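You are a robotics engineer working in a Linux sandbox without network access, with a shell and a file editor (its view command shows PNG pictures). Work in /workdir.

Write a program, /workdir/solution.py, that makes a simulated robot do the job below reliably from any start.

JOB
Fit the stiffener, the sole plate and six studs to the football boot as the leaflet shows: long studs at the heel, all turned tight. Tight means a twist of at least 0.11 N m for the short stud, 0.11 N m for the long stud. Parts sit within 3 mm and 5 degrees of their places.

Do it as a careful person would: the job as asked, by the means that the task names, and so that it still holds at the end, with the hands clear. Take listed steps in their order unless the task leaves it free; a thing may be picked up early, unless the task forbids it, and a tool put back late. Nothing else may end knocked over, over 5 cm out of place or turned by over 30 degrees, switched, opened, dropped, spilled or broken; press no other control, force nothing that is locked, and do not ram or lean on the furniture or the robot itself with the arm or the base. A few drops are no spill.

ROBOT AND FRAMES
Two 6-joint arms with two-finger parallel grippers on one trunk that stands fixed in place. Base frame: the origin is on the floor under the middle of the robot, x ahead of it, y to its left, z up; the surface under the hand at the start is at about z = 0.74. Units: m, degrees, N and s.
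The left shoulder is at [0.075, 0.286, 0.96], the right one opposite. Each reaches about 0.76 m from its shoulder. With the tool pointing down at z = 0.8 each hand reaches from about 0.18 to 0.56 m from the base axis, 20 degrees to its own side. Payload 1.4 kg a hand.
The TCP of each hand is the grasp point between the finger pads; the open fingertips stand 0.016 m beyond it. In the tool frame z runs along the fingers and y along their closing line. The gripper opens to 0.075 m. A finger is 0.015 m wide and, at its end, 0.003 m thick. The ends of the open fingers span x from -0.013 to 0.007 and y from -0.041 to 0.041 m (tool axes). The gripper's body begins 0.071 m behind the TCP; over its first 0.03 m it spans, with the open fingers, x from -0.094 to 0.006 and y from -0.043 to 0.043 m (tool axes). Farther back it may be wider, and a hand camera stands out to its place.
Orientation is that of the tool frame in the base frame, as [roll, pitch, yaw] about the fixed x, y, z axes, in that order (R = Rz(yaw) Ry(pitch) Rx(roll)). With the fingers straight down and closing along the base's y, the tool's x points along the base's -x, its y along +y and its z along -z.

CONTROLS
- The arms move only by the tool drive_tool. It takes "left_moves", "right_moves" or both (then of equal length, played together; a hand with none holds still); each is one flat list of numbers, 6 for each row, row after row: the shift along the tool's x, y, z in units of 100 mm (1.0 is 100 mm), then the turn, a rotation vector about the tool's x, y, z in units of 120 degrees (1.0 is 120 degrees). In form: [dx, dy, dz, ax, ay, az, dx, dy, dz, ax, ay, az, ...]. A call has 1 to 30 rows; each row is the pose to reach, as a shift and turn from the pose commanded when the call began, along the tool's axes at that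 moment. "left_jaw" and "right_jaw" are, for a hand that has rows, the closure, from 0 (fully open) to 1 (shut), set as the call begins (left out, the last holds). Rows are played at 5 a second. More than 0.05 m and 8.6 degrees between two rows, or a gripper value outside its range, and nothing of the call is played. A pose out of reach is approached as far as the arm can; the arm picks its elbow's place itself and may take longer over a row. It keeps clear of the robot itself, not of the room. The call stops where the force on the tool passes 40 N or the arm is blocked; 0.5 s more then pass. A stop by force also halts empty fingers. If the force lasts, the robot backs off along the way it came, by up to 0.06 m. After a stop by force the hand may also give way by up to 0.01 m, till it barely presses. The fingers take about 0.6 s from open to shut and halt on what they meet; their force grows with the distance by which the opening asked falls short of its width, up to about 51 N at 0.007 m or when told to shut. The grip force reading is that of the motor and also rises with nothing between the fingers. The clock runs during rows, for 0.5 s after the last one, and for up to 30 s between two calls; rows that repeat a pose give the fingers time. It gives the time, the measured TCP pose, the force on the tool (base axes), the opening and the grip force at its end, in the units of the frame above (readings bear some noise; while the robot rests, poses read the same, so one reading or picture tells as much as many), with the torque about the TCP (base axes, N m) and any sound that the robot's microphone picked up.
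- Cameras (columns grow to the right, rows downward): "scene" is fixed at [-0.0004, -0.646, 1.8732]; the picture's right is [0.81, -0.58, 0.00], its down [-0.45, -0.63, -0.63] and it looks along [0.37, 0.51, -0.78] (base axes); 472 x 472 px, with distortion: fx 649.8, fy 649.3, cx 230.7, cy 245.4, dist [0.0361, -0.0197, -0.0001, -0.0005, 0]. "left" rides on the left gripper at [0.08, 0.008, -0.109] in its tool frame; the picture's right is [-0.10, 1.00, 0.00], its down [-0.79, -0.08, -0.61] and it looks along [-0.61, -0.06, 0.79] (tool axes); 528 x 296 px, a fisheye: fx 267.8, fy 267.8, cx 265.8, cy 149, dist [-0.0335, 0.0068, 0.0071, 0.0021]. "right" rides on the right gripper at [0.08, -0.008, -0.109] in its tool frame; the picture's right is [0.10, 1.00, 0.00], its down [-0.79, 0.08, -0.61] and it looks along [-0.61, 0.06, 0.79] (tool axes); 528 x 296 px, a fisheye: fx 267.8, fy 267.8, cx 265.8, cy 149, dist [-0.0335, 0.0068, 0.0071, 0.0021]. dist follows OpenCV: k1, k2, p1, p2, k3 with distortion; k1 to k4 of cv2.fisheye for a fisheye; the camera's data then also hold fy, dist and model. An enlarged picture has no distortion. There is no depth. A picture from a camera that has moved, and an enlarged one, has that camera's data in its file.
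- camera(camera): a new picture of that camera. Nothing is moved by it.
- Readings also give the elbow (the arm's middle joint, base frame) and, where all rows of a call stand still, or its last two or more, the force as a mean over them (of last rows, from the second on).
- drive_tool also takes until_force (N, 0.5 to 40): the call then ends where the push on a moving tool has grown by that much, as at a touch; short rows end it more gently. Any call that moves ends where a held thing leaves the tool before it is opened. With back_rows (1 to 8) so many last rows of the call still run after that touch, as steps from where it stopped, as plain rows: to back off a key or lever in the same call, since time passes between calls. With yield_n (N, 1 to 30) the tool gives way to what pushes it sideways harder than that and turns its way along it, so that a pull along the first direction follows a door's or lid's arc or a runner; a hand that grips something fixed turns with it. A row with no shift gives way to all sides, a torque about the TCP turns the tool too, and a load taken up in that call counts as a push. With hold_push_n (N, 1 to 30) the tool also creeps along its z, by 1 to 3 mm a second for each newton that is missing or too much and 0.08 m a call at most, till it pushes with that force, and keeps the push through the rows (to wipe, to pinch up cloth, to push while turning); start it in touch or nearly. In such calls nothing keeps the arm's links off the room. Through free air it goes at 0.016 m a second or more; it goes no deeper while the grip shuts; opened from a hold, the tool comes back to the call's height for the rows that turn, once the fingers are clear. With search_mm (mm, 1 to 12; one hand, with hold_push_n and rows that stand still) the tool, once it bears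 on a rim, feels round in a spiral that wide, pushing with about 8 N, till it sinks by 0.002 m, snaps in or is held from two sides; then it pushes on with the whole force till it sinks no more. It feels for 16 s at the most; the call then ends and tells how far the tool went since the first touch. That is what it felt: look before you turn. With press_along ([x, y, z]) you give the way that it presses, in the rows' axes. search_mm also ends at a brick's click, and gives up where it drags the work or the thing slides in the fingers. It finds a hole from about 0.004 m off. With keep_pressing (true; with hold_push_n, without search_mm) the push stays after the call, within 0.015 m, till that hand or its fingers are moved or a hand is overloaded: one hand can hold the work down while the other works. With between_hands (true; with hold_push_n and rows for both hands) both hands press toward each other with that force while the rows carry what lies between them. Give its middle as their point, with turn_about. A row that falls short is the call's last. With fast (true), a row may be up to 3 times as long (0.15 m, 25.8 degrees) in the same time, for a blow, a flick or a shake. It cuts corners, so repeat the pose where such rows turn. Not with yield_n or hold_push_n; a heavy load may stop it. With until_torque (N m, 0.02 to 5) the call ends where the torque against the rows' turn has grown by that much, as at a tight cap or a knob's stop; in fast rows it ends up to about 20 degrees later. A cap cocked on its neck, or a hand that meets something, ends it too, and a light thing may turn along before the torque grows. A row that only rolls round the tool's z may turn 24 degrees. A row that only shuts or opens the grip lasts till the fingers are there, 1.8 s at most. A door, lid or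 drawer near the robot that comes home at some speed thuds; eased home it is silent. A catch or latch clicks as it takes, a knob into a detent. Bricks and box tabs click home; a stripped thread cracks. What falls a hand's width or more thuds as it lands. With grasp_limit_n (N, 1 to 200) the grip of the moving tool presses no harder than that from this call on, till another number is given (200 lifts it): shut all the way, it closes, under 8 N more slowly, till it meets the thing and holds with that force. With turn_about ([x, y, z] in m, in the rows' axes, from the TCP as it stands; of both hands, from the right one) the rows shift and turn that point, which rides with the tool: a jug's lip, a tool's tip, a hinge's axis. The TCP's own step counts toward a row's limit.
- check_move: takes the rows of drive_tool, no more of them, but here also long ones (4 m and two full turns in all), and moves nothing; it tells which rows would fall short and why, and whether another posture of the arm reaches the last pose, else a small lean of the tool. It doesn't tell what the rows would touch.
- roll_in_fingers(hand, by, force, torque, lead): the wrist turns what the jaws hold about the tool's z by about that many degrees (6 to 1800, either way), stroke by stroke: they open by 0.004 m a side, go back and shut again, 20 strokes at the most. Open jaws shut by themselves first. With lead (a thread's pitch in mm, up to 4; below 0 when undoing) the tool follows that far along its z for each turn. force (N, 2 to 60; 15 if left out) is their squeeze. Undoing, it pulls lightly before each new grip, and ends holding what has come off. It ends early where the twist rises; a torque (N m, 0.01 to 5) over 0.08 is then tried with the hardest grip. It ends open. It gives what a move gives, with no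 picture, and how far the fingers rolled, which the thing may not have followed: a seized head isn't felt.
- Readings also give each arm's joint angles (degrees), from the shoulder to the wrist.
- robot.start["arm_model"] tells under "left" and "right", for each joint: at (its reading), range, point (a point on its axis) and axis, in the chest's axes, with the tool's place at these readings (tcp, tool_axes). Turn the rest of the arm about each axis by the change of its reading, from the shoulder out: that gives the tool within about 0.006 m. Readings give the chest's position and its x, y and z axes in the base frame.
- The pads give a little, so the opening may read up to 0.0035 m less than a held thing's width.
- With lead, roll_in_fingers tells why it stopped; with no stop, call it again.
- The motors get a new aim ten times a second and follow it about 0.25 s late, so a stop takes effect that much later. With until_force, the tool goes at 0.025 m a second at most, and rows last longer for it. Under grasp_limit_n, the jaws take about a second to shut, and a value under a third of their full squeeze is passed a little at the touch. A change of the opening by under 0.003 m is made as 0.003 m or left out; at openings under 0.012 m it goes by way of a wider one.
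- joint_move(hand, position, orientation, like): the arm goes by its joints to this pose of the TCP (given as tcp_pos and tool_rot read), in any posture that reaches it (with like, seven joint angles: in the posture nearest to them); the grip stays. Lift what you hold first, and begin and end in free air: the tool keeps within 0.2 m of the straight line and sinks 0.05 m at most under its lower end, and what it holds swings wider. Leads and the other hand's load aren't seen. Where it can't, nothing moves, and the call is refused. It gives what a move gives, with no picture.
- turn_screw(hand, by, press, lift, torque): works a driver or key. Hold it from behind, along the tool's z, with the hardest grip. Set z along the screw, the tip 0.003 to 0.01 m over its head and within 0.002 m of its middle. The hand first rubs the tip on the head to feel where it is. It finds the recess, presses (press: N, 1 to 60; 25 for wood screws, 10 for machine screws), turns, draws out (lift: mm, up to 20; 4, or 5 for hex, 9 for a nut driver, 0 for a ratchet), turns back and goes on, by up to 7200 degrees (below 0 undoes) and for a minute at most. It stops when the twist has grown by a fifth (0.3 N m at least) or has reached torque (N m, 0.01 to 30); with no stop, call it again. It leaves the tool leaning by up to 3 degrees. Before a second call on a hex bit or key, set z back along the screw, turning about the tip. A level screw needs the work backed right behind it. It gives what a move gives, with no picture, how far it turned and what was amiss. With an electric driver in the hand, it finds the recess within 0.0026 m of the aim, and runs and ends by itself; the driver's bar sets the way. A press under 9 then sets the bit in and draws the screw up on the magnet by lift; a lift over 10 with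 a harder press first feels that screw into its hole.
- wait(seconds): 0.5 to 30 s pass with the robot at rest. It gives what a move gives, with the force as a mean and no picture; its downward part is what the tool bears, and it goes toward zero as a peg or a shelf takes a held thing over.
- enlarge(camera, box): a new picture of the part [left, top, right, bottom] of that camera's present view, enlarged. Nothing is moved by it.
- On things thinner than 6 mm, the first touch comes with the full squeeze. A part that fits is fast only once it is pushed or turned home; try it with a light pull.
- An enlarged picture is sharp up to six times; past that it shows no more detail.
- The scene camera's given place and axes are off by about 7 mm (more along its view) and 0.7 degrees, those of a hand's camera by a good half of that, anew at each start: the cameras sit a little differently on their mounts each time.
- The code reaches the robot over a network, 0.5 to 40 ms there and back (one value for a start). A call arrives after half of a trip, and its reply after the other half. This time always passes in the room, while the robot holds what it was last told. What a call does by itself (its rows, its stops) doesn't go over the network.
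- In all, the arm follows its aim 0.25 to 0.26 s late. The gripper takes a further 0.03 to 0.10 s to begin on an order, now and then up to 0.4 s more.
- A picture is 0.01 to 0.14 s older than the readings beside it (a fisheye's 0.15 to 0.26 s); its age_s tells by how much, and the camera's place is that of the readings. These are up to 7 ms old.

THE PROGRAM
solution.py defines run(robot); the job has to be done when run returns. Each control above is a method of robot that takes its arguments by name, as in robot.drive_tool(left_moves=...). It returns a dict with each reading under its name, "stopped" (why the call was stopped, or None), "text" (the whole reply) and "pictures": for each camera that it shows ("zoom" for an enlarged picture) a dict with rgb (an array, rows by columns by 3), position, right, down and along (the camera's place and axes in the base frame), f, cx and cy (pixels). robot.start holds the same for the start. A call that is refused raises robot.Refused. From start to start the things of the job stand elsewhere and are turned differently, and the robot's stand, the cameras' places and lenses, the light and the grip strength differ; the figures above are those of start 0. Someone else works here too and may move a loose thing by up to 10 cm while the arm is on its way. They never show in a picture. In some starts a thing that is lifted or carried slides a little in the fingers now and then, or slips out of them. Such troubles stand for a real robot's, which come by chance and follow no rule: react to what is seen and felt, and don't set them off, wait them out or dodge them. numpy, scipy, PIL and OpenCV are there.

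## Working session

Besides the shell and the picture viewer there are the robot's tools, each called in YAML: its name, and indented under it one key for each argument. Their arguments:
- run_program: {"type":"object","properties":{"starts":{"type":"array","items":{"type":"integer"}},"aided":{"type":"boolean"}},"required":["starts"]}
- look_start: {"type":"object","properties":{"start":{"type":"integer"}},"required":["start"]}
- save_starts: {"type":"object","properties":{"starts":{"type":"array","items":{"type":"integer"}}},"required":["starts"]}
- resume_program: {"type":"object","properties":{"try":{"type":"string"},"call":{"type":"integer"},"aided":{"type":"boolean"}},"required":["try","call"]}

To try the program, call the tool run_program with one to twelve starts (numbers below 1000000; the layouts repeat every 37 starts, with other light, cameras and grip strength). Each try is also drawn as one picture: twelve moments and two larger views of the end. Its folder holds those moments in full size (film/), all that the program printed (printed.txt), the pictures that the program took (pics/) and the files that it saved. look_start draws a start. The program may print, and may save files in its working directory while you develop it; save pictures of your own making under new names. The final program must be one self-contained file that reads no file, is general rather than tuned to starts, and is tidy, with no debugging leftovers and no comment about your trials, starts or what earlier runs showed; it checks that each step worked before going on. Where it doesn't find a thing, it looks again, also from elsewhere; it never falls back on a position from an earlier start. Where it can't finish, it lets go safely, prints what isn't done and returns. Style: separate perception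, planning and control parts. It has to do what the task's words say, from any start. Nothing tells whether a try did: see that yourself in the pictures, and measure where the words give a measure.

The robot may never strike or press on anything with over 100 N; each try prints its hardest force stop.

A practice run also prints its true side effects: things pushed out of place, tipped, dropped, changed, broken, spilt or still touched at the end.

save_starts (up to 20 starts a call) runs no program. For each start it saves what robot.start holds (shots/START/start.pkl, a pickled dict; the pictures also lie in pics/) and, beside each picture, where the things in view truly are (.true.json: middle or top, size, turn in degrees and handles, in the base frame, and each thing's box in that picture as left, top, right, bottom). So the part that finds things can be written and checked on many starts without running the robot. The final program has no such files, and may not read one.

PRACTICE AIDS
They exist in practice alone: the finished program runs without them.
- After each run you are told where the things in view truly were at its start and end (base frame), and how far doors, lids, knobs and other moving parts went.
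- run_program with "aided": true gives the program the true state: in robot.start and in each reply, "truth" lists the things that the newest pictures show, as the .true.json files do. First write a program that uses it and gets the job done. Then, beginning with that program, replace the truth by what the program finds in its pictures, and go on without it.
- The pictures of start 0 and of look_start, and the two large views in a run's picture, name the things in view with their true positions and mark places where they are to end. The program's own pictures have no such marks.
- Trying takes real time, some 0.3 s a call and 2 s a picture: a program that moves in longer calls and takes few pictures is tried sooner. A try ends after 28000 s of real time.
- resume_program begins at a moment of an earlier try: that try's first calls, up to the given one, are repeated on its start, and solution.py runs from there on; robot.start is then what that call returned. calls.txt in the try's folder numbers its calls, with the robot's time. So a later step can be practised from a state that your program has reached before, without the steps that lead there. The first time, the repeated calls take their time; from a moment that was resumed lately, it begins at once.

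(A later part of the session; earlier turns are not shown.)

run_program:
  starts: [0,6,8,9]

```text
start 0: the program ran to its end; ended at 2628 s after 1100 calls; force stops 0; side effects: none; picture: runs/031_start0/film.png
truly, at the start (base frame, m): stiffener middle [0.663, 0.283, 0.746], turned -58.0 degrees; sole plate middle [0.46, 0.34, 0.746], turned -82.0 degrees; short stud middle [0.369, -0.21, 0.763], turned -78.0 degrees; short stud middle [0.39, -0.308, 0.763], turned -78.0 degrees; short stud middle [0.418, -0.2, 0.763], turned -78.0 degrees; short stud middle [0.428, -0.248, 0.763], turned -78.0 degrees; long stud middle [0.379, -0.259, 0.765], turned -78.0 degrees; long stud middle [0.439, -0.297, 0.765], turned -78.0 degrees; stud block middle [0.404, -0.254, 0.749], turned -78.0 degrees
truly, at the end (base frame, m): stiffener middle [0.53, 0.032, 0.869], turned -90.0 degrees; sole plate middle [0.531, -0.001, 0.871], turned -90.0 degrees; short stud middle [0.557, -0.088, 0.875], turned 27.0 degrees; short stud middle [0.558, -0.034, 0.875], turned 143.0 degrees; short stud middle [0.51, -0.088, 0.875], turned 72.0 degrees; short stud middle [0.502, -0.034, 0.875], turned 80.0 degrees; long stud middle [0.549, 0.1, 0.877], turned 145.0 degrees; long stud middle [0.511, 0.1, 0.877], turned 88.0 degrees; stud block middle [0.406, -0.255, 0.749], turned -77.0 degrees
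3  0.88] gap 0.0133 13.4 M [-0.02, 0.02, 0.11] F [-7.2, 1.6, 0.0] []
 2572 1080     back c [ 0.5  -1.16  0.54] hd 0.8 lag [-0.21  1.38 -0.92  1.27  0.92 -0.64] gap 0.0304 0.0 M [-0.07, -0.06, -0.08] F [-5.1, 4.0, -0.3] []
 2579 1081     turned c [0.51 1.6  0.18] hd -58.0 lag [ 0.06  1.1  -0.98  0.91 -1.24  1.17] gap 0.0133 13.6 M [0.06, 0.06, 0.1] F [-7.7, 2.6, -1.3] []
 2582 1082     back c [0.4  0.36 0.86] hd 0.9 lag [-0.32  1.34 -0.63  0.88  0.99 -0.68] gap 0.0304 0.0 M [-0.1, -0.02, -0.08] F [-5.4, 4.1, -0.2] []
 2590 1083     turned c [0.89 1.45 0.86] hd -58.4 lag [-0.01  1.27 -1.24  1.22 -0.97  0.86] gap 0.0133 13.5 M [0.01, 0.03, 0.14] F [-6.1, 1.8, -0.7] []
 2593 1084     back c [0.61 0.59 0.55] hd 0.9 lag [-0.38  1.46 -0.87  1.19  1.   -0.72] gap 0.0304 0.0 M [-0.04, -0.03, -0.12] F [-5.9, 3.5, -0.5] []
 2601 1085     turned c [0.93 0.68 0.51] hd -58.7 lag [ 0.04  1.05 -0.92  0.96 -0.84  0.67] gap 0.0133 13.0 M [-0.01, 0.0, 0.1] F [-5.1, 1.1, -0.3] []
 2605 1086     back c [-0.77 -0.05 -1.05] hd 0.8 lag [-0.31  1.25 -0.65  0.81  1.04 -0.77] gap 0.0304 0.1 M [-0.08, -0.04, -0.07] F [-6.3, 4.9, -0.8] []
 2611 1088 the left arm was stopped (stopped in row 16 (left hand): the torque grew by the amount asked; the commanded pose is now the measured one)
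 2611 1088     turned c [-0.22  0.08 -1.2 ] hd -48.7 lag [-0.02  0.06  0.36 -0.08  0.08  0.12] gap 0.0133 13.3 M [0.02, -0.01, -0.02] F [0.6, 0.1, 0.1] []
 2614 1090     step 0.19 c [-0.34  1.21 -1.46] hd -49.9 lag [ 0.18 -0.71  0.61  0.01 -1.63  2.08] gap 0.0133 51.1 M [0.0, 0.37, 0.3] F [7.8, -3.0, -0.2] []
 2615 1091     step 0.19 c [ 0.23  1.04 -1.38] hd -52.7 lag [ 0.13  1.02 -1.23  1.34 -1.53  2.23] gap 0.0133 50.8 M [-0.05, 0.05, 0.3] F [-8.1, 1.6, 0.9] []
 2616 1092     step 0.18 c [ 0.12  0.88 -1.38] hd -56.0 lag [ 0.11  0.99 -1.17  1.27 -1.36  2.03] gap 0.0133 50.8 M [-0.09, -0.01, 0.29] F [-8.1, 1.9, 0.2] []
 2617 1093     step 0.26 c [ 0.32  1.55 -1.35] hd -58.7 lag [ 0.1   0.98 -1.09  1.19 -1.54  2.27] gap 0.0133 50.8 M [-0.03, -0.05, 0.37] F [-7.6, 1.4, -0.7] []
 2619 1094     step 0.19 c [ 0.32  1.74 -1.43] hd -61.9 lag [ 0.1   0.9  -0.94  1.   -1.55  2.08] gap 0.0133 51.3 M [0.11, 0.22, 0.3] F [-5.2, -0.2, 0.0] []
 2622 1098   o240 l stud [520.46  95.78 866.41] yaw -59.8 tilt 0.1 1.00 73
 2622 1098       plate 0.87 39 (1.3 0.5 -1.1 | 0.1 0.0 0.0) (-0.9 1.0 -0.3 | -0.1 -0.0 29.7)
 2622 1098 standing (-0.9 1.0 -0.3 | -0.1 -0.0 29.7) 0.0
CHECKPOINT step9 1098
All parts are fitted and tight.

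start 6: the program ran to its end; ended at 282 s after 255 calls; force stops 0; side effects: none; picture: runs/031_start6/film.png
truly, at the start (base frame, m): stiffener middle [0.574, 0.193, 0.746], turned -98.0 degrees; sole plate middle [0.439, 0.285, 0.746], turned -77.0 degrees; short stud middle [0.394, -0.172, 0.763], turned -120.0 degrees; short stud middle [0.344, -0.259, 0.763], turned -120.0 degrees; short stud middle [0.438, -0.197, 0.763], turned -120.0 degrees; short stud middle [0.413, -0.241, 0.763], turned -120.0 degrees; long stud middle [0.369, -0.215, 0.765], turned -120.0 degrees; long stud middle [0.387, -0.284, 0.765], turned -120.0 degrees; stud block middle [0.391, -0.228, 0.749], turned -120.0 degrees
truly, at the end (base frame, m): stiffener middle [0.53, 0.031, 0.869], turned -90.0 degrees; sole plate middle [0.531, 0.0, 0.871], turned -90.0 degrees; short stud middle [0.394, -0.172, 0.763], turned -120.0 degrees; short stud middle [0.344, -0.259, 0.763], turned -120.0 degrees; short stud middle [0.438, -0.197, 0.763], turned -120.0 degrees; short stud middle [0.413, -0.241, 0.763], turned -120.0 degrees; long stud middle [0.369, -0.215, 0.765], turned -120.0 degrees; long stud middle [0.387, -0.284, 0.765], turned -120.0 degrees; stud block middle [0.391, -0.228, 0.749], turned -120.0 degrees
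^^^^^^
  File "solution.py", line 1074, in joints_for
    raise Trouble("a pose is out of reach of the %s arm" % self.side)

  229  211 snapshot o096 0.0748 0.0751
  244  223   o097 r spot stud block [ 393.79 -230.32  739.05] yaw 60.0 tilt 0.6 1.00 133
  244  224 stock {0: True, 1: False, 2: False, 3: True, 4: False, 5: False}
Trouble: a pose is out of reach of the right arm.
  File "solution.py", line 1149, in travel
    self.move(*route(self.side, self.tool, goal), pace=pace, gap=gap)
    ~~~~~~~~~^^^^^^^^^^^^^^^^^^^^^^^^^^^^^^^^^^^^^^^^^^^^^^^^^^^^^^^^
  File "solution.py", line 1138, in move
    self.move_joints([self.joints_for(tool) for tool in tools], pace, gap, hold, **options)
                      ~~~~~~~~~~~~~~~^^^^^^
  File "solution.py", line 1074, in joints_for
    raise Trouble("a pose is out of reach of the %s arm" % self.side)

  244  224 snapshot o098 0.0748 0.0751
  260  236   o099 r spot stud block [ 394.26 -228.83  739.71] yaw 59.9 tilt 0.5 1.00 133
  260  237 stock {0: True, 1: False, 2: False, 3: True, 4: False, 5: False}
Trouble: a pose is out of reach of the right arm.
  File "solution.py", line 1149, in travel
    self.move(*route(self.side, self.tool, goal), pace=pace, gap=gap)
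    ~~~~~~~~~^^^^^^^^^^^^^^^^^^^^^^^^^^^^^^^^^^^^^^^^^^^^^^^^^^^^^^^^
  File "solution.py", line 1138, in move
    self.move_joints([self.joints_for(tool) for tool in tools], pace, gap, hold, **options)
                      ~~~~~~~~~~~~~~~^^^^^^
  File "solution.py", line 1074, in joints_for
    raise Trouble("a pose is out of reach of the %s arm" % self.side)

  260  237 snapshot o100 0.0748 0.0751
  275  249   o101 r spot stud block [ 393.89 -228.88  739.65] yaw 60.0 tilt 0.5 1.00 133
  275  250 stock {0: True, 1: False, 2: False, 3: True, 4: False, 5: False}
Trouble: a pose is out of reach of the right arm.
  File "solution.py", line 1149, in travel
    self.move(*route(self.side, self.tool, goal), pace=pace, gap=gap)
    ~~~~~~~~~^^^^^^^^^^^^^^^^^^^^^^^^^^^^^^^^^^^^^^^^^^^^^^^^^^^^^^^^
  File "solution.py", line 1138, in move
    self.move_joints([self.joints_for(tool) for tool in tools], pace, gap, hold, **options)
                      ~~~~~~~~~~~~~~~^^^^^^
  File "solution.py", line 1074, in joints_for
    raise Trouble("a pose is out of reach of the %s arm" % self.side)

  275  250 snapshot o102 0.0748 0.0751
Not done: the short stud no. 1, the short stud no. 2, the short stud no. 3, the short stud no. 4, the long stud no. 5, the long stud no. 6.

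start 8: the program ran to its end; ended at 2518 s after 1006 calls; force stops 0; side effects: none; picture: runs/031_start8/film.png
truly, at the start (base frame, m): stiffener middle [0.709, 0.302, 0.746], turned -94.0 degrees; sole plate middle [0.421, 0.273, 0.746], turned -79.0 degrees; short stud middle [0.48, -0.239, 0.763], turned -82.0 degrees; short stud middle [0.495, -0.338, 0.763], turned -82.0 degrees; short stud middle [0.53, -0.232, 0.763], turned -82.0 degrees; short stud middle [0.537, -0.282, 0.763], turned -82.0 degrees; long stud middle [0.488, -0.289, 0.765], turned -82.0 degrees; long stud middle [0.544, -0.331, 0.765], turned -82.0 degrees; stud block middle [0.512, -0.285, 0.749], turned -82.0 degrees
truly, at the end (base frame, m): stiffener middle [0.53, 0.032, 0.869], turned 90.0 degrees; sole plate middle [0.53, -0.001, 0.871], turned -90.0 degrees; short stud middle [0.557, -0.088, 0.875], turned 87.0 degrees; short stud middle [0.558, -0.034, 0.875], turned 83.0 degrees; short stud middle [0.51, -0.088, 0.875], turned 74.0 degrees; short stud middle [0.502, -0.034, 0.875], turned 80.0 degrees; long stud middle [0.549, 0.1, 0.877], turned 88.0 degrees; long stud middle [0.511, 0.1, 0.877], turned 33.0 degrees; stud block middle [0.513, -0.286, 0.749], turned -81.0 degrees
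  1.19 -0.49  0.92] gap 0.0134 10.5 M [0.01, 0.01, 0.1] F [-7.3, 2.1, -2.2] []
 2454  986     back c [-0.98  0.54 -0.36] hd 1.1 lag [-0.49  1.2  -0.31  0.64  0.68 -0.7 ] gap 0.0296 0.1 M [-0.08, -0.06, -0.11] F [-5.8, 4.9, -0.5] []
 2461  987     turned c [-0.31  1.86 -0.46] hd -58.5 lag [ 0.18  1.38 -1.22  1.09 -0.88  0.82] gap 0.0136 10.5 M [-0.04, -0.03, 0.08] F [-7.0, 1.5, -2.0] []
 2465  988     back c [ 0.36 -1.25  0.27] hd 0.6 lag [-0.43  1.28 -0.5   1.18  0.86 -1.01] gap 0.0296 0.2 M [-0.04, -0.01, -0.08] F [-5.7, 2.5, -0.5] []
 2472  989     turned c [ 0.49  0.74 -0.04] hd -58.6 lag [ 0.23  1.23 -0.94  1.06 -0.8   0.82] gap 0.0136 9.9 M [0.02, 0.03, 0.1] F [-6.8, 1.8, -0.4] []
 2475  990     back c [-1.01  0.86 -0.67] hd 0.7 lag [-0.48  1.39 -0.78  1.13  0.81 -1.05] gap 0.0296 0.1 M [-0.07, -0.05, -0.09] F [-5.9, 4.8, -1.1] []
 2482  991     turned c [0.44 1.09 0.12] hd -58.3 lag [ 0.24  1.4  -1.2   1.32 -0.99  1.12] gap 0.0134 10.5 M [0.0, -0.03, 0.08] F [-7.0, 1.1, -0.8] []
 2485  992     back c [0.31 0.26 0.38] hd 1.0 lag [-0.47  1.48 -0.87  1.36  0.63 -0.77] gap 0.0296 0.0 M [-0.02, -0.06, -0.08] F [-5.8, 3.7, -0.3] []
 2493  993     turned c [0.63 0.83 0.1 ] hd -58.8 lag [ 0.13  1.06 -0.6   0.7  -0.5   0.62] gap 0.0136 9.2 M [0.03, -0.1, 0.11] F [-7.5, 1.6, -1.4] []
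 2496  994     back c [-0.72  0.61 -0.71] hd 0.8 lag [-0.54  1.42 -0.86  1.15  0.87 -0.98] gap 0.0296 0.0 M [-0.02, -0.05, -0.06] F [-6.6, 4.5, -0.1] []
 2504  996 the left arm was stopped (stopped in row 16 (left hand): the torque grew by the amount asked; the commanded pose is now the measured one)
 2504  996     turned c [-0.06 -0.9   0.36] hd -51.2 lag [-0.24  0.24  0.21  0.22  0.26  0.19] gap 0.0136 9.8 M [0.0, -0.05, 0.03] F [-1.0, 0.4, 0.9] []
 2506  998     step 0.15 c [0.49 0.74 0.35] hd -52.2 lag [-0.01  0.17 -0.05  1.01 -0.86  2.42] gap 0.0134 52.0 M [0.17, 0.3, 0.25] F [0.2, -1.9, -0.8] []
 2508  999     step 0.29 c [0.51 0.79 0.14] hd -55.6 lag [ 0.09  1.26 -0.98  1.25 -0.91  2.02] gap 0.0134 52.4 M [-0.01, -0.14, 0.39] F [-6.9, 0.8, -2.4] []
 2509 1000     step 0.20 c [0.87 0.76 0.27] hd -58.2 lag [ 0.2   1.42 -1.27  1.68 -1.21  2.37] gap 0.0134 51.3 M [0.01, 0.01, 0.3] F [-6.7, 1.7, -2.5] []
 2513 1004   o218 l stud [512.45 101.63 868.17] yaw -58.1 tilt 0.1 1.00 74
 2513 1004       plate 0.92 46 (1.0 0.4 -0.9 | 0.1 0.1 0.0) (-1.1 0.8 -0.2 | -0.0 -0.0 31.5)
 2513 1004 standing (-1.1 0.8 -0.2 | -0.0 -0.0 31.5) 0.0
CHECKPOINT step9 1004
All parts are fitted and tight.

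start 9: the program ran to its end; ended at 221 s after 218 calls; force stops 0; side effects: none; picture: runs/031_start9/film.png
truly, at the start (base frame, m): stiffener middle [0.622, 0.188, 0.746], turned -101.0 degrees; sole plate middle [0.376, 0.23, 0.746], turned -85.0 degrees; short stud middle [0.375, -0.132, 0.763], turned -90.0 degrees; short stud middle [0.375, -0.232, 0.763], turned -90.0 degrees; short stud middle [0.425, -0.132, 0.763], turned -90.0 degrees; short stud middle [0.425, -0.182, 0.763], turned -90.0 degrees; long stud middle [0.375, -0.182, 0.765], turned -90.0 degrees; long stud middle [0.425, -0.232, 0.765], turned -90.0 degrees; stud block middle [0.4, -0.182, 0.749], turned -90.0 degrees
truly, at the end (base frame, m): stiffener middle [0.53, 0.032, 0.869], turned -90.0 degrees; sole plate middle [0.307, 0.205, 0.746], turned -86.0 degrees; short stud middle [0.375, -0.132, 0.763], turned -90.0 degrees; short stud middle [0.375, -0.232, 0.763], turned -90.0 degrees; short stud middle [0.425, -0.132, 0.763], turned -90.0 degrees; short stud middle [0.425, -0.182, 0.763], turned -90.0 degrees; long stud middle [0.375, -0.182, 0.765], turned -90.0 degrees; long stud middle [0.425, -0.232, 0.765], turned -90.0 degrees; stud block middle [0.4, -0.182, 0.749], turned -90.0 degrees
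part, lug_grasp(arm.side, part, arm.boot), 40 * MM)
    ~~~~~~~~~^^^^^^^^^^^^^^^^^^^^^^^^^^^^^^^^^^^^^^^^^^^^^^^^^^^^^^^^^^^^^^^^
  File "solution.py", line 1487, in take
    part = self.refit(arm, thing, part, 14, 4, (5, 5, 4, 0.4, 0.4, 3))
  File "solution.py", line 1469, in refit
    raise Trouble("the %s is not where it was" % thing.name)

  187  180 snapshot o096 0.0579 0.0749
  199  191   o098 l spot sole plate [302.16 203.67 742.93] yaw -86.2 tilt 0.3 0.99 326
Trouble: a pose is out of reach of the left arm.
  File "solution.py", line 1149, in travel
    self.move(*route(self.side, self.tool, goal), pace=pace, gap=gap)
    ~~~~~~~~~^^^^^^^^^^^^^^^^^^^^^^^^^^^^^^^^^^^^^^^^^^^^^^^^^^^^^^^^
  File "solution.py", line 1138, in move
    self.move_joints([self.joints_for(tool) for tool in tools], pace, gap, hold, **options)
                      ~~~~~~~~~~~~~~~^^^^^^
  File "solution.py", line 1074, in joints_for
    raise Trouble("a pose is out of reach of the %s arm" % self.side)

  199  191 snapshot o099 0.0749 0.0749
  207  202   o101 l spot sole plate [299.23 201.37 742.75] yaw -86.4 tilt 0.8 1.00 330
Trouble: a pose is out of reach of the left arm.
  File "solution.py", line 1149, in travel
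    self.move(*route(self.side, self.tool, goal), pace=pace, gap=gap)
    ~~~~~~~~~^^^^^^^^^^^^^^^^^^^^^^^^^^^^^^^^^^^^^^^^^^^^^^^^^^^^^^^^
  File "solution.py", line 1138, in move
    self.move_joints([self.joints_for(tool) for tool in tools], pace, gap, hold, **options)
                      ~~~~~~~~~~~~~~~^^^^^^
  File "solution.py", line 1074, in joints_for
    raise Trouble("a pose is out of reach of the %s arm" % self.side)

  207  202 snapshot o102 0.0749 0.0749
  217  213   o104 l spot sole plate [299.2  201.99 742.26] yaw -86.3 tilt 0.8 1.00 330
Trouble: a pose is out of reach of the left arm.
  File "solution.py", line 1149, in travel
    self.move(*route(self.side, self.tool, goal), pace=pace, gap=gap)
    ~~~~~~~~~^^^^^^^^^^^^^^^^^^^^^^^^^^^^^^^^^^^^^^^^^^^^^^^^^^^^^^^^
  File "solution.py", line 1138, in move
    self.move_joints([self.joints_for(tool) for tool in tools], pace, gap, hold, **options)
                      ~~~~~~~~~~~~~~~^^^^^^
  File "solution.py", line 1074, in joints_for
    raise Trouble("a pose is out of reach of the %s arm" % self.side)

  217  213 snapshot o105 0.0749 0.0749
Not done: the sole plate, the short stud no. 1, the short stud no. 2, the short stud no. 3, the short stud no. 4, the long stud no. 5, the long stud no. 6.
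```

```bash
cd /workdir; ls -d runs/031*; grep -h -E "Trouble|Not done|All parts|CHECKPOINT step|Error" runs/031*/printed.txt | cut -c1-200
```

```text
runs/031_start0
runs/031_start6
runs/031_start8
runs/031_start9
CHECKPOINT step1 77
CHECKPOINT step2 145
Trouble: the left arm was stopped (stopped in row 6 (left hand): the held thing left the tool; the commanded pose is now the measured one).
CHECKPOINT step3 216
CHECKPOINT step4 333
CHECKPOINT step5 442
CHECKPOINT step6 566
CHECKPOINT step7 675
CHECKPOINT step8 795
Trouble: a pose is out of reach of the right arm.
    raise Trouble("a pose is out of reach of the %s arm" % self.side)
Trouble: a pose is out of reach of the right arm.
    raise Trouble("a pose is out of reach of the %s arm" % self.side)
CHECKPOINT step9 1098
All parts are fitted and tight.
CHECKPOINT step1 77
CHECKPOINT step2 142
Trouble: the sole plate is not where it was.
    raise Trouble("the %s is not where it was" % thing.name)
CHECKPOINT step3 205
Trouble: a pose is out of reach of the right arm.
    raise Trouble("a pose is out of reach of the %s arm" % self.side)
Trouble: a pose is out of reach of the right arm.
    raise Trouble("a pose is out of reach of the %s arm" % self.side)
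Trouble: a pose is out of reach of the right arm.
    raise Trouble("a pose is out of reach of the %s arm" % self.side)
Trouble: a pose is out of reach of the right arm.
    raise Trouble("a pose is out of reach of the %s arm" % self.side)
Not done: the short stud no. 1, the short stud no. 2, the short stud no. 3, the short stud no. 4, the long stud no. 5, the long stud no. 6.
CHECKPOINT step1 77
CHECKPOINT step2 142
CHECKPOINT step3 185
CHECKPOINT step4 302
CHECKPOINT step5 414
CHECKPOINT step6 545
CHECKPOINT step7 664
CHECKPOINT step8 782
Trouble: the right arm was stopped (out of reach).
CHECKPOINT step9 1004
All parts are fitted and tight.
CHECKPOINT step1 77
CHECKPOINT step2 173
Trouble: the sole plate is not where it was.
    raise Trouble("the %s is not where it was" % thing.name)
Trouble: a pose is out of reach of the left arm.
    raise Trouble("a pose is out of reach of the %s arm" % self.side)
Trouble: a pose is out of reach of the left arm.
    raise Trouble("a pose is out of reach of the %s arm" % self.side)
Trouble: a pose is out of reach of the left arm.
    raise Trouble("a pose is out of reach of the %s arm" % self.side)
Not done: the sole plate, the short stud no. 1, the short stud no. 2, the short stud no. 3, the short stud no. 4, the long stud no. 5, the long stud no. 6.
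```

```bash
cd /workdir && cat > brief.sh <<'EOF'
#!/bin/bash
# brief.sh run [from_t to_t]
d=$(ls -d runs/$1* | tail -1)
grep -v -E "back c|turned c|calibrate|^  File|^    [a-z~^ ]*[(~^]|^$|      plate [01]|[rl] stud \[|sightings" $d/printed.txt | awk -v a=${2:-0} -v b=${3:-99999} '{ if ($1+0>0) t=$1+0; if (t>=a && t<=b) print }' | sed -E 's/ F \[.*//; s/ lag \[[^]]*\]//' | cut -c1-${W:-170}
EOF
chmod +x brief.sh; ./brief.sh 031_start0 70 330
```

```text
   70   76 calibration [ 0.43  0.05 -0.89 -0.11 -2.12 -0.02  0.1   0.02  0.06  0.3   0.3   0.48  0.12  0.01  0.01  0.07  0.17  0.05  4.92 -1.45 -2.99  0.1  -0.04 -0.41  3
CHECKPOINT step1 77
   76   80   o045 l spot stiffener [669.71 283.64 736.98] yaw 122.9 tilt 0.8 0.99 110
   81   82   o046 l stiffener [670.86 278.52 735.  ] yaw 122.4 tilt 0.1 0.93 118
   88   86   o047 l stiffener [670.7  281.2  734.62] yaw 122.5 tilt 0.5 0.98 130
   97   93   o048 l stiffener [670.7  281.14 734.6 ] yaw 122.5 tilt 1.0 0.96 129
   99   94 gap 0.011
  102   96   o049 l stiffener [671.45 282.39 772.63] yaw -51.9 tilt 1.5 0.98 89
  102   96 hold (-1.4 -1.0 0.5 | 2.4 -0.1 0.3)
  107  100   o051 r boot [535.17  -4.9  866.15] yaw -90.4 tilt 0.2 0.95 291
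  113  102   o052 l stiffener [545.99  29.05 895.33] yaw -89.1 tilt 4.3 0.94 85
  113  102 hold (0.4 0.0 0.0 | 0.8 0.2 -0.1)
  120  108   o053 r stiffener [536.84  25.25 873.01] yaw -90.8 tilt 1.3 0.92 92
  120  110   o055 l boot [538.08  -3.81 861.48] yaw -89.6 tilt 0.4 0.83 237
  120  111   o056 l stiffener [539.73  27.79 867.97] yaw -89.6 tilt 1.3 0.99 91
  120  111 lay (1.5 1.9 8.5 | 1.1 -0.5 -0.1)
  124  114   o057 r stiffener [534.48  25.44 872.24] yaw -91.0 tilt 0.9 0.94 94
  124  116   o059 l boot [539.2   -3.67 861.38] yaw -89.6 tilt 0.3 0.79 223
  124  117   o060 l stiffener [539.13  28.97 866.63] yaw -89.6 tilt 1.0 0.99 90
  124  117 lay (0.9 0.2 7.3 | 0.7 -0.3 -0.1)
  133  123   o061 r stiffener [534.11  26.1  869.95] yaw -91.0 tilt 0.7 0.93 93
  133  125   o063 l boot [538.68  -3.43 861.57] yaw -89.6 tilt 0.4 0.78 212
  133  126   o064 l stiffener [538.29  29.95 864.45] yaw -89.4 tilt 0.7 0.99 90
  133  126 lay (0.2 -0.1 4.9 | 0.3 -0.2 0.0)
  135  129   o065 r stiffener [535.58  25.68 870.17] yaw -91.0 tilt 0.9 0.93 93
  135  131   o067 l boot [538.59  -3.19 861.4 ] yaw -89.5 tilt 0.4 0.77 207
  135  132   o068 l stiffener [539.47  29.51 864.53] yaw -89.5 tilt 0.8 0.98 89
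  135  132 lay (0.7 1.2 5.2 | 0.5 -0.3 -0.0)
  139  135   o069 r stiffener [535.16  26.38 864.88] yaw -90.5 tilt 0.7 1.00 100
  139  137   o071 l boot [538.86  -3.44 861.52] yaw -89.6 tilt 0.4 0.81 200
  139  138   o072 l stiffener [539.32  30.93 860.66] yaw -90.2 tilt 0.8 0.96 90
  139  138 pressed (0.4 0.5 0.7 | -0.0 0.3 -0.2)
  143  142   o073 r stiffener [536.47  27.07 863.87] yaw -90.2 tilt 0.1 1.00 116
  143  144   o075 l boot [538.74  -2.93 861.45] yaw -89.6 tilt 0.3 0.97 298
  143  145   o076 l stiffener [539.02  28.74 859.85] yaw -89.5 tilt 0.4 0.94 116
  143  145 let go (0.5 0.5 0.3 | -0.2 0.2 0.2)
CHECKPOINT step2 145
  148  149   o078 l spot sole plate [467.76 339.04 738.16] yaw -82.2 tilt 0.3 1.00 297
  152  152   o080 l sole plate [469.37 337.87 736.47] yaw -82.0 tilt 0.4 0.99 309
  160  158   o082 l sole plate [469.56 339.31 736.09] yaw -81.9 tilt 0.3 0.96 220
  162  159 gap 0.0389
Trouble: the left arm was stopped (stopped in row 6 (left hand): the held thing left the tool; the commanded pose is now the measured one).
    self.play(aims + aims[-1:] * hold, gap, **options)
    _play(self, aims, gap, **options)
    raise Stopped("the %s arm was stopped (%s)" % (self.side, cause))
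  165  161 snapshot o083 0.0 0.0751
  176  172   o085 l spot sole plate [462.33 338.1  737.93] yaw -83.5 tilt 0.5 1.00 295
  180  175   o087 l sole plate [465.07 336.11 736.81] yaw -83.4 tilt 0.4 0.93 287
  194  184   o089 l sole plate [464.46 337.66 735.64] yaw -83.5 tilt 0.5 0.96 221
  198  188   o091 l sole plate [464.45 337.69 735.83] yaw -83.4 tilt 0.4 0.96 219
  200  189 gap 0.0389
  202  192   o093 l sole plate [461.94 339.18 772.45] yaw -83.2 tilt 1.3 0.86 229
  202  192 hold (-0.1 -0.1 0.0 | -0.0 0.0 -0.2)
  207  196   o095 r boot [534.18  -4.09 864.77] yaw -90.2 tilt 0.3 0.99 213
  213  199   o097 l sole plate [540.07  -3.69 894.25] yaw -89.8 tilt 2.7 0.85 227
  213  199 hold (-0.0 -0.0 -0.0 | -0.0 -0.0 0.0)
  226  207   o099 r sole plate [535.77  -5.4  879.36] yaw -89.8 tilt 1.8 0.99 224
  226  207 lay (1.4 1.6 14.6 | 1.5 -0.8 0.4)
  230  211   o101 r sole plate [533.94  -4.09 865.17] yaw -89.8 tilt 0.3 0.98 215
  230  211 pressed (-0.0 -0.2 0.4 | 0.2 0.1 0.5)
  234  216   o103 r sole plate [533.98  -4.06 864.95] yaw -89.8 tilt 0.2 0.99 282
  234  216 let go (-0.0 -0.2 0.2 | -0.0 0.1 0.4)
CHECKPOINT step3 216
  242  221   o104 r spot stud block [ 407.47 -258.87  740.42] yaw 101.7 tilt 0.7 1.00 133
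  242  222 stock {0: True, 1: False, 2: False, 3: True, 4: False, 5: False}
  245  224   o105 r stud block [ 408.35 -257.26  740.25] yaw 101.2 tilt 0.5 0.84 363
  245  225   o106 r hex [ 373.17 -213.13  758.07] yaw 128.7 tilt 0.5 0.00 0
  245  225 transfer 5 40 68.6914 38 hex 27.5
  251  227   o107 r stud block [ 408.33 -257.23  740.32] yaw 101.6 tilt 0.3 0.92 367
  251  227 approach (-0.7 -2.4 4.4 | 0.0 0.0 -0.5) 39.9363
  262  234   o108 r stud block [ 407.91 -256.84  740.2 ] yaw 101.6 tilt 0.3 0.80 317
  262  234 approach (1.3 -1.2 2.2 | 0.0 0.0 -0.2) 40.0226
  269  239   o109 r stud block [ 408.06 -257.05  740.19] yaw 101.7 tilt 0.3 0.91 354
  269  239 approach (-0.3 -0.2 -0.0 | 0.0 0.0 -0.5) 39.8412
  271  240 gap 0.0133
CHECKPOINT held0 241
  279  245 hover miss [-5.08  0.37 -6.86] (5.0 -0.4 11.2 | -0.1 -1.1 128.4) model (4.9 0.2 10.0 | 0.1 -0.6 127.7)
  289  251 hover miss [ 0.26 -0.32 -2.32] (-0.3 0.2 6.6 | 0.1 -1.6 126.9) model (-0.5 0.8 6.0 | 0.4 -0.6 128.1)
  293  253 pressed model (-0.2 1.0 3.1 | 0.4 -0.1 127.7)
  298  256 pulled 0.0231
CHECKPOINT started0 259
  304  261 standing (0.0 -0.1 2.9 | 0.0 -0.1 98.7) 3.0
  315  267 standing (-0.3 -0.2 3.0 | 0.1 -0.0 78.5) 2.7172
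```

```bash
cd /workdir && for s in 0 8; do grep -E "step [0-9-]|torque grew|pulled|transfer|Trouble:" runs/031_start$s/printed.txt | sed -E 's/ F \[.*//; s/ lag \[[^]]*\]//; s/the (left|right) arm was stopped.*grew.*/TORQUE/' | cut -c1-130; done
```

```text
Trouble: the left arm was stopped (stopped in row 6 (left hand): the held thing left the tool; the commanded pose is now the measu
  245  225 transfer 5 40 68.6914 38 hex 27.5
  298  256 pulled 0.0231
  574  324 TORQUE
  576  326     step 0.15 c [1.8  1.58 1.73] hd -0.1 gap 0.0139 51.5 M [-0.03, 0.11, 0.25]
  578  327     step 0.19 c [1.84 1.22 1.71] hd -3.0 gap 0.0136 51.0 M [0.02, -0.05, 0.29]
  579  328     step 0.22 c [1.88 1.32 1.84] hd -6.2 gap 0.0136 51.3 M [0.11, -0.23, 0.32]
  580  329     step 0.28 c [1.82 1.31 1.77] hd -8.7 gap 0.0136 50.7 M [0.06, 0.09, 0.38]
  590  338 transfer 1 40 -43.2528 43 hex 35.0
  632  364 pulled 0.383
  919  434 TORQUE
  922  436     step 0.18 c [0.75 0.35 1.85] hd -1.4 gap 0.0133 51.4 M [-0.11, 0.15, 0.28]
  923  437     step 0.22 c [-0.23  0.69  0.88] hd -4.3 gap 0.0133 50.4 M [-0.07, -0.13, 0.32]
  924  438     step 0.26 c [-0.19  0.75  1.03] hd -7.3 gap 0.0133 51.2 M [0.11, 0.06, 0.36]
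  935  447 transfer 4 40 8.9479 40 hex 27.5
  978  483 pulled 0.464
 1255  552 TORQUE
 1258  554     step 0.09 c [-0.12  0.92  1.48] hd -4.8 gap 0.0133 50.9 M [-0.27, 0.36, 0.19]
 1259  555     step 0.16 c [-0.28  1.17  1.19] hd -8.3 gap 0.0133 51.7 M [-0.03, 0.05, 0.26]
 1260  556     step 0.21 c [-0.33  1.18  1.05] hd -11.1 gap 0.0133 51.0 M [0.05, -0.01, 0.31]
 1262  557     step 0.21 c [-0.38  1.22  1.09] hd -14.2 gap 0.0133 50.8 M [0.05, 0.04, 0.31]
 1269  561     step 0.31 c [-0.46  0.97 -0.38] hd 42.8 gap 0.0136 50.7 M [0.22, 0.09, 0.41]
 1270  562     step 0.35 c [-0.2   1.05  0.19] hd 40.1 gap 0.0136 51.1 M [-0.01, 0.05, 0.45]
 1281  571 transfer 2 40 11.8621 45 hex 30.0
 1322  596 pulled 0.2907
 1598  663 TORQUE
 1601  665     step 0.19 c [-0.68  1.41  0.06] hd -3.8 gap 0.0136 50.9 M [-0.01, 0.09, 0.29]
 1602  666     step 0.19 c [-0.85  1.41 -0.15] hd -6.4 gap 0.0136 51.1 M [-0.01, 0.24, 0.29]
 1609  670     step 0.23 c [0.16 1.63 1.25] hd 50.2 gap 0.0136 51.4 M [-0.23, 0.26, 0.33]
 1610  671     step 0.30 c [0.08 1.79 1.24] hd 47.3 gap 0.0136 51.1 M [0.01, 0.16, 0.4]
 1622  680 transfer 3 50 -50.7659 54 hex 27.5
 1675  710 pulled 0.6038
 1953  782 TORQUE
 1956  784     step 0.18 c [0.3  2.25 0.22] hd -54.7 gap 0.0133 51.4 M [0.14, 0.31, 0.29]
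 1957  785     step 0.14 c [0.24 1.89 0.14] hd -58.1 gap 0.0133 51.2 M [-0.04, 0.05, 0.25]
 1958  786     step 0.29 c [0.28 2.14 0.27] hd -60.1 gap 0.0133 50.9 M [0.1, 0.41, 0.4]
 1966  790     step 0.22 c [3.37 0.42 3.41] hd -4.0 gap 0.0136 50.9 M [0.09, 0.09, 0.33]
 1967  791     step 0.30 c [3.41 0.32 3.42] hd -6.9 gap 0.0136 50.4 M [0.1, -0.09, 0.41]
 1979  800 transfer 0 40 14.3317 56 hex 32.5
Trouble: a pose is out of reach of the right arm.
Trouble: a pose is out of reach of the right arm.
 2336 1018 pulled 0.6905
 2611 1088 TORQUE
 2614 1090     step 0.19 c [-0.34  1.21 -1.46] hd -49.9 gap 0.0133 51.1 M [0.0, 0.37, 0.3]
 2615 1091     step 0.19 c [ 0.23  1.04 -1.38] hd -52.7 gap 0.0133 50.8 M [-0.05, 0.05, 0.3]
 2616 1092     step 0.18 c [ 0.12  0.88 -1.38] hd -56.0 gap 0.0133 50.8 M [-0.09, -0.01, 0.29]
 2617 1093     step 0.26 c [ 0.32  1.55 -1.35] hd -58.7 gap 0.0133 50.8 M [-0.03, -0.05, 0.37]
 2619 1094     step 0.19 c [ 0.32  1.74 -1.43] hd -61.9 gap 0.0133 51.3 M [0.11, 0.22, 0.3]
  223  194 transfer 5 40 8.0838 38 hex 30.0
  274  228 pulled 0.6092
  559  295 TORQUE
  562  297     step 0.20 c [-0.74  0.1  -0.51] hd 0.3 gap 0.0133 51.7 M [-0.08, 0.23, 0.3]
  563  298     step 0.26 c [-0.67  0.6  -0.54] hd -3.0 gap 0.0133 51.8 M [0.09, -0.11, 0.36]
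  574  307 transfer 1 40 10.7661 43 hex 32.5
  624  338 pulled 0.2926
  908  405 TORQUE
  911  407     step 0.18 c [-0.42  0.81 -0.06] hd 0.8 gap 0.0133 52.2 M [0.04, -0.09, 0.29]
  912  408     step 0.19 c [-0.36  1.01  0.08] hd -1.9 gap 0.0133 52.3 M [0.02, 0.03, 0.3]
  913  409     step 0.23 c [-0.76  0.9  -0.16] hd -5.3 gap 0.0133 52.2 M [0.1, 0.02, 0.34]
  914  410     step 0.21 c [-0.59  1.09  0.02] hd -7.4 gap 0.0133 52.1 M [-0.07, 0.24, 0.32]
  925  419 transfer 4 40 10.6392 41 hex 32.5
  997  464 pulled 0.4046
 1280  532 TORQUE
 1283  534     step 0.17 c [0.45 0.06 0.02] hd -5.2 gap 0.0133 51.7 M [-0.1, 0.23, 0.28]
 1284  535     step 0.16 c [-0.32  0.96 -0.  ] hd -8.6 gap 0.0133 52.0 M [0.05, -0.06, 0.27]
 1285  536     step 0.23 c [-0.35  1.25 -0.03] hd -11.3 gap 0.0133 52.0 M [0.12, 0.03, 0.34]
 1293  540     step 0.29 c [-0.18  0.29  0.55] hd 45.6 gap 0.0133 52.0 M [0.12, 0.09, 0.4]
 1294  541     step 0.28 c [-0.18  0.33  0.47] hd 42.8 gap 0.0133 52.8 M [0.03, 0.09, 0.39]
 1305  550 transfer 2 40 10.9035 46 hex 32.5
 1354  583 pulled 0.4961
 1637  652 TORQUE
 1640  654     step 0.21 c [-0.28  0.6   0.56] hd -2.1 gap 0.0134 51.5 M [-0.18, 0.07, 0.31]
 1642  655     step 0.16 c [-0.22  0.82  0.55] hd -6.0 gap 0.0134 53.5 M [0.13, -0.07, 0.26]
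 1649  659     step 0.26 c [-0.8  -0.66 -0.71] hd 51.0 gap 0.0134 52.0 M [0.02, 0.13, 0.36]
 1650  660     step 0.30 c [-0.85 -0.55 -0.55] hd 48.3 gap 0.0134 52.3 M [0.06, 0.12, 0.4]
 1662  669 transfer 3 50 5.8484 55 hex 27.5
 1711  700 pulled 0.677
 1978  770 TORQUE
 1981  772     step 0.13 c [1.43 2.11 0.45] hd -55.7 gap 0.0133 52.3 M [0.03, 0.19, 0.24]
 1982  773     step 0.23 c [1.42 2.09 0.45] hd -58.6 gap 0.0133 51.8 M [0.07, 0.16, 0.34]
 1990  777     step 0.24 c [4.76 0.05 7.56] hd -1.4 gap 0.0133 51.9 M [-0.13, 0.36, 0.35]
 1991  778     step 0.28 c [5.17 0.63 7.45] hd -4.7 gap 0.0133 51.7 M [0.09, 0.23, 0.39]
 2003  787 transfer 0 40 5.9206 57 hex 27.5
Trouble: the right arm was stopped (out of reach).
 2229  926 pulled 2.8522
 2504  996 TORQUE
 2506  998     step 0.15 c [0.49 0.74 0.35] hd -52.2 gap 0.0134 52.0 M [0.17, 0.3, 0.25]
 2508  999     step 0.29 c [0.51 0.79 0.14] hd -55.6 gap 0.0134 52.4 M [-0.01, -0.14, 0.39]
 2509 1000     step 0.20 c [0.87 0.76 0.27] hd -58.2 gap 0.0134 51.3 M [0.01, 0.01, 0.3]
```

```bash
cd /workdir && ls && wc -l src/*.py dbg.py full.py && cat build.sh full.py dbg.py
```

```text
an1.pkl
an1.py
an10.py
an11.py
an12.py
an13.py
an14.py
an15.py
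an16.py
an17.py
an2.py
an3.pkl
an3.py
an4.py
an5.py
an6.py
an7.py
an8.py
an9.py
base0.py
base1.py
boot_mean.npy
brief.sh
build.sh
common.py
dbg.py
devlib.py
exp1.py
exp10.py
exp11.py
exp2.py
exp3.py
exp4.py
exp5.py
exp6.py
exp7.py
exp8.py
exp9.py
exp_b.py
exp_f.py
full.py
geo1.py
geofit.py
kin0.py
layouts.pkl
lib.py
models.py
mont.py
ov.py
pics
plate_mean.npy
plot.py
pm.py
rect.py
runs
shots
solution.py
src
start0
t1.py
t2.py
t3.py
t4.py
v
vis.py
  148 src/a_geometry.py
   79 src/b_shapes.py
  416 src/c_perception.py
  348 src/d_planning.py
  360 src/e_control.py
  457 src/f_job.py
   79 dbg.py
    8 full.py
 1895 total
#!/bin/bash
# usage: [CK=runs/.../ck_x.pkl] build.sh [extra files]  -> solution.py
cat src/[a-z]_*.py "$@" > solution.py
if [ -n "$CK" ]; then echo "STATE = '$(base64 -w0 $CK)'" >> solution.py; fi
python -c "import ast;ast.parse(open('solution.py').read())"

def run(robot):
    robot = Counted(robot)
    if STATE is None:
        Job(robot).carry_out()
    else:
        job = restore(robot)
        job.carry_out(FIRST)

import pickle, time, os, base64, io
np.set_printoptions(precision=2, suppress=True, linewidth=220)
_N = [0]
STATE = None
ROBOT = [None]
def show(arm, views, tag, *things):
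    """things: (model, base pose)"""
    back = inverse(arm.camera)
    for view in views:
        im = view.rgb.astype(np.uint8).copy()
        for model, frame in things:
            for edge in visible_edges(model, back @ frame, arm.blockers()):
                for p in view.project(back @ frame, edge)[1]:
                    cv2.circle(im, tuple(int(round(v * 16)) for v in p), 12, (0, 255, 0), -1, cv2.LINE_AA, 4)
        _N[0] += 1
        cv2.imwrite('o%03d_%s.jpg' % (_N[0], tag), im[::-1, ::-1, ::-1], [cv2.IMWRITE_JPEG_QUALITY, 92])
def fmt(T):
    return '%s yaw %.1f tilt %.1f' % (T[:3, 3] * 1e3, yaw_of(T), tilt_of(T))
class Counted:
    def __init__(self, robot):
        self.r, self.n, self.start, self.Refused, self.truth = robot, 0, robot.start, robot.Refused, {}
        ROBOT[0] = self; self.t = 0
    def __getattr__(self, name):
        f = getattr(self.r, name)
        def call(**k):
            r = f(**k); self.n += 1; self.t = r.get('t', self.t)
            if r.get('truth'): self.truth = r['truth']
            return r
        return call
class _P(pickle.Pickler):
    def persistent_id(self, o):
        if isinstance(o, Counted): return 'robot'
        if isinstance(o, type) and o.__name__ in globals() and globals()[o.__name__] is o and o.__module__ == __name__: return 'c:' + o.__name__
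        if isinstance(o, np.ndarray) and o.size > 50000: return 'big'
def checkpoint(name, robot, state):
    b = io.BytesIO(); _P(b).dump((state, robot.n))
    open('ck_%s.pkl' % name, 'wb').write(b.getvalue()); print('CHECKPOINT', name, robot.n)
def restore(robot):
    class U(pickle.Unpickler):
        def persistent_load(self, p):
            return robot if p == 'robot' else None if p == 'big' else globals()[p[2:]]
    state, robot.n = U(io.BytesIO(base64.b64decode(STATE))).load()
    return state
_play = Arm.play
def _logged(self, aims, gap=None, **options):
    q, aim = self.q.copy(), self.aim.copy()
    try:
        _play(self, aims, gap, **options)
    finally:
        with open('moves.pkl', 'ab') as f:
            pickle.dump(dict(side=self.side, q0=q, aim0=aim, aims=np.array(aims), q=self.q.copy(), gap=self.gap, t=self.reply['t'], force=self.reply[self.side + '_force'], moment=self.reply[self.side + '_moment'], joints=self.joints, options=options), f)
Arm.play = _logged
def truth(robot, word):
    t = robot.truth; t = t.get('things', t) if isinstance(t, dict) else t
    return [x for x in t if word in x['name']]
def log(*a):
    print('%5.0f %4d' % (ROBOT[0].t, ROBOT[0].n), *[round(x, 4) if isinstance(x, float) else x for x in a])
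def dump(arm, views, tag, frame, **more):
    with open('notes.pkl', 'ab') as f:
        pickle.dump(dict(n=_N[0], tag=tag, side=arm.side, camera=arm.camera, tool=arm.tool, gap=arm.gap, frame=frame, boot=arm.boot if arm.calibration.first_boot is not None else None,
                         views=[v.__dict__ | {'rgb': cv2.imencode('.jpg', v.rgb.astype(np.uint8), [cv2.IMWRITE_JPEG_QUALITY, 97, cv2.IMWRITE_JPEG_SAMPLING_FACTOR, cv2.IMWRITE_JPEG_SAMPLING_FACTOR_444])[1]} for v in views], **more), f)
def note(arm, views, tag, model, s):
    show(arm, views, tag.replace(' ', '_'), (model, s.pose))
    dump(arm, views, tag, s.pose)
    log('  o%03d' % _N[0], arm.side[0], tag, fmt(s.pose), '%.2f' % s.support, s.count)
def offset(a, b):
    t = to_twist(inverse(a) @ b)
    return '(%.1f %.1f %.1f | %.1f %.1f %.1f)' % (*(t[:3] * 1e3), *np.degrees(t[3:]))
def tr(word):
    return [(x['centre'], x['yaw'], x['tilt']) for x in truth(ROBOT[0], word)]
def state(arm, tag, place):
    r = arm.reply; s = arm.side
    log('   ', tag, 'c', (corner_of(arm.tool) - place) * 1e3, 'hd %.1f' % heading_of(arm.tool), 'lag', arm.aim - arm.q - arm.rest, 'gap', arm.gap, r[s + '_grip_force'], 'M', r[s + '_moment'], 'F', r[s + '_force'], [x for x in r['text'].split('\n') if 'sound' in x or 'hear' in x or 'crack' in x])
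def snapshot(job):
    import traceback; print(''.join(traceback.format_exc().splitlines(True)[-9:-1]))
    _N[0] += 1; log('snapshot o%03d' % _N[0], job.left.gap, job.right.gap)
    for c in ('scene', 'left', 'right'):
        cv2.imwrite('o%03d_trouble_%s.jpg' % (_N[0], c), job.robot.r.camera(camera=c)['pictures'][c]['rgb'][..., ::-1]); job.robot.n += 1
```

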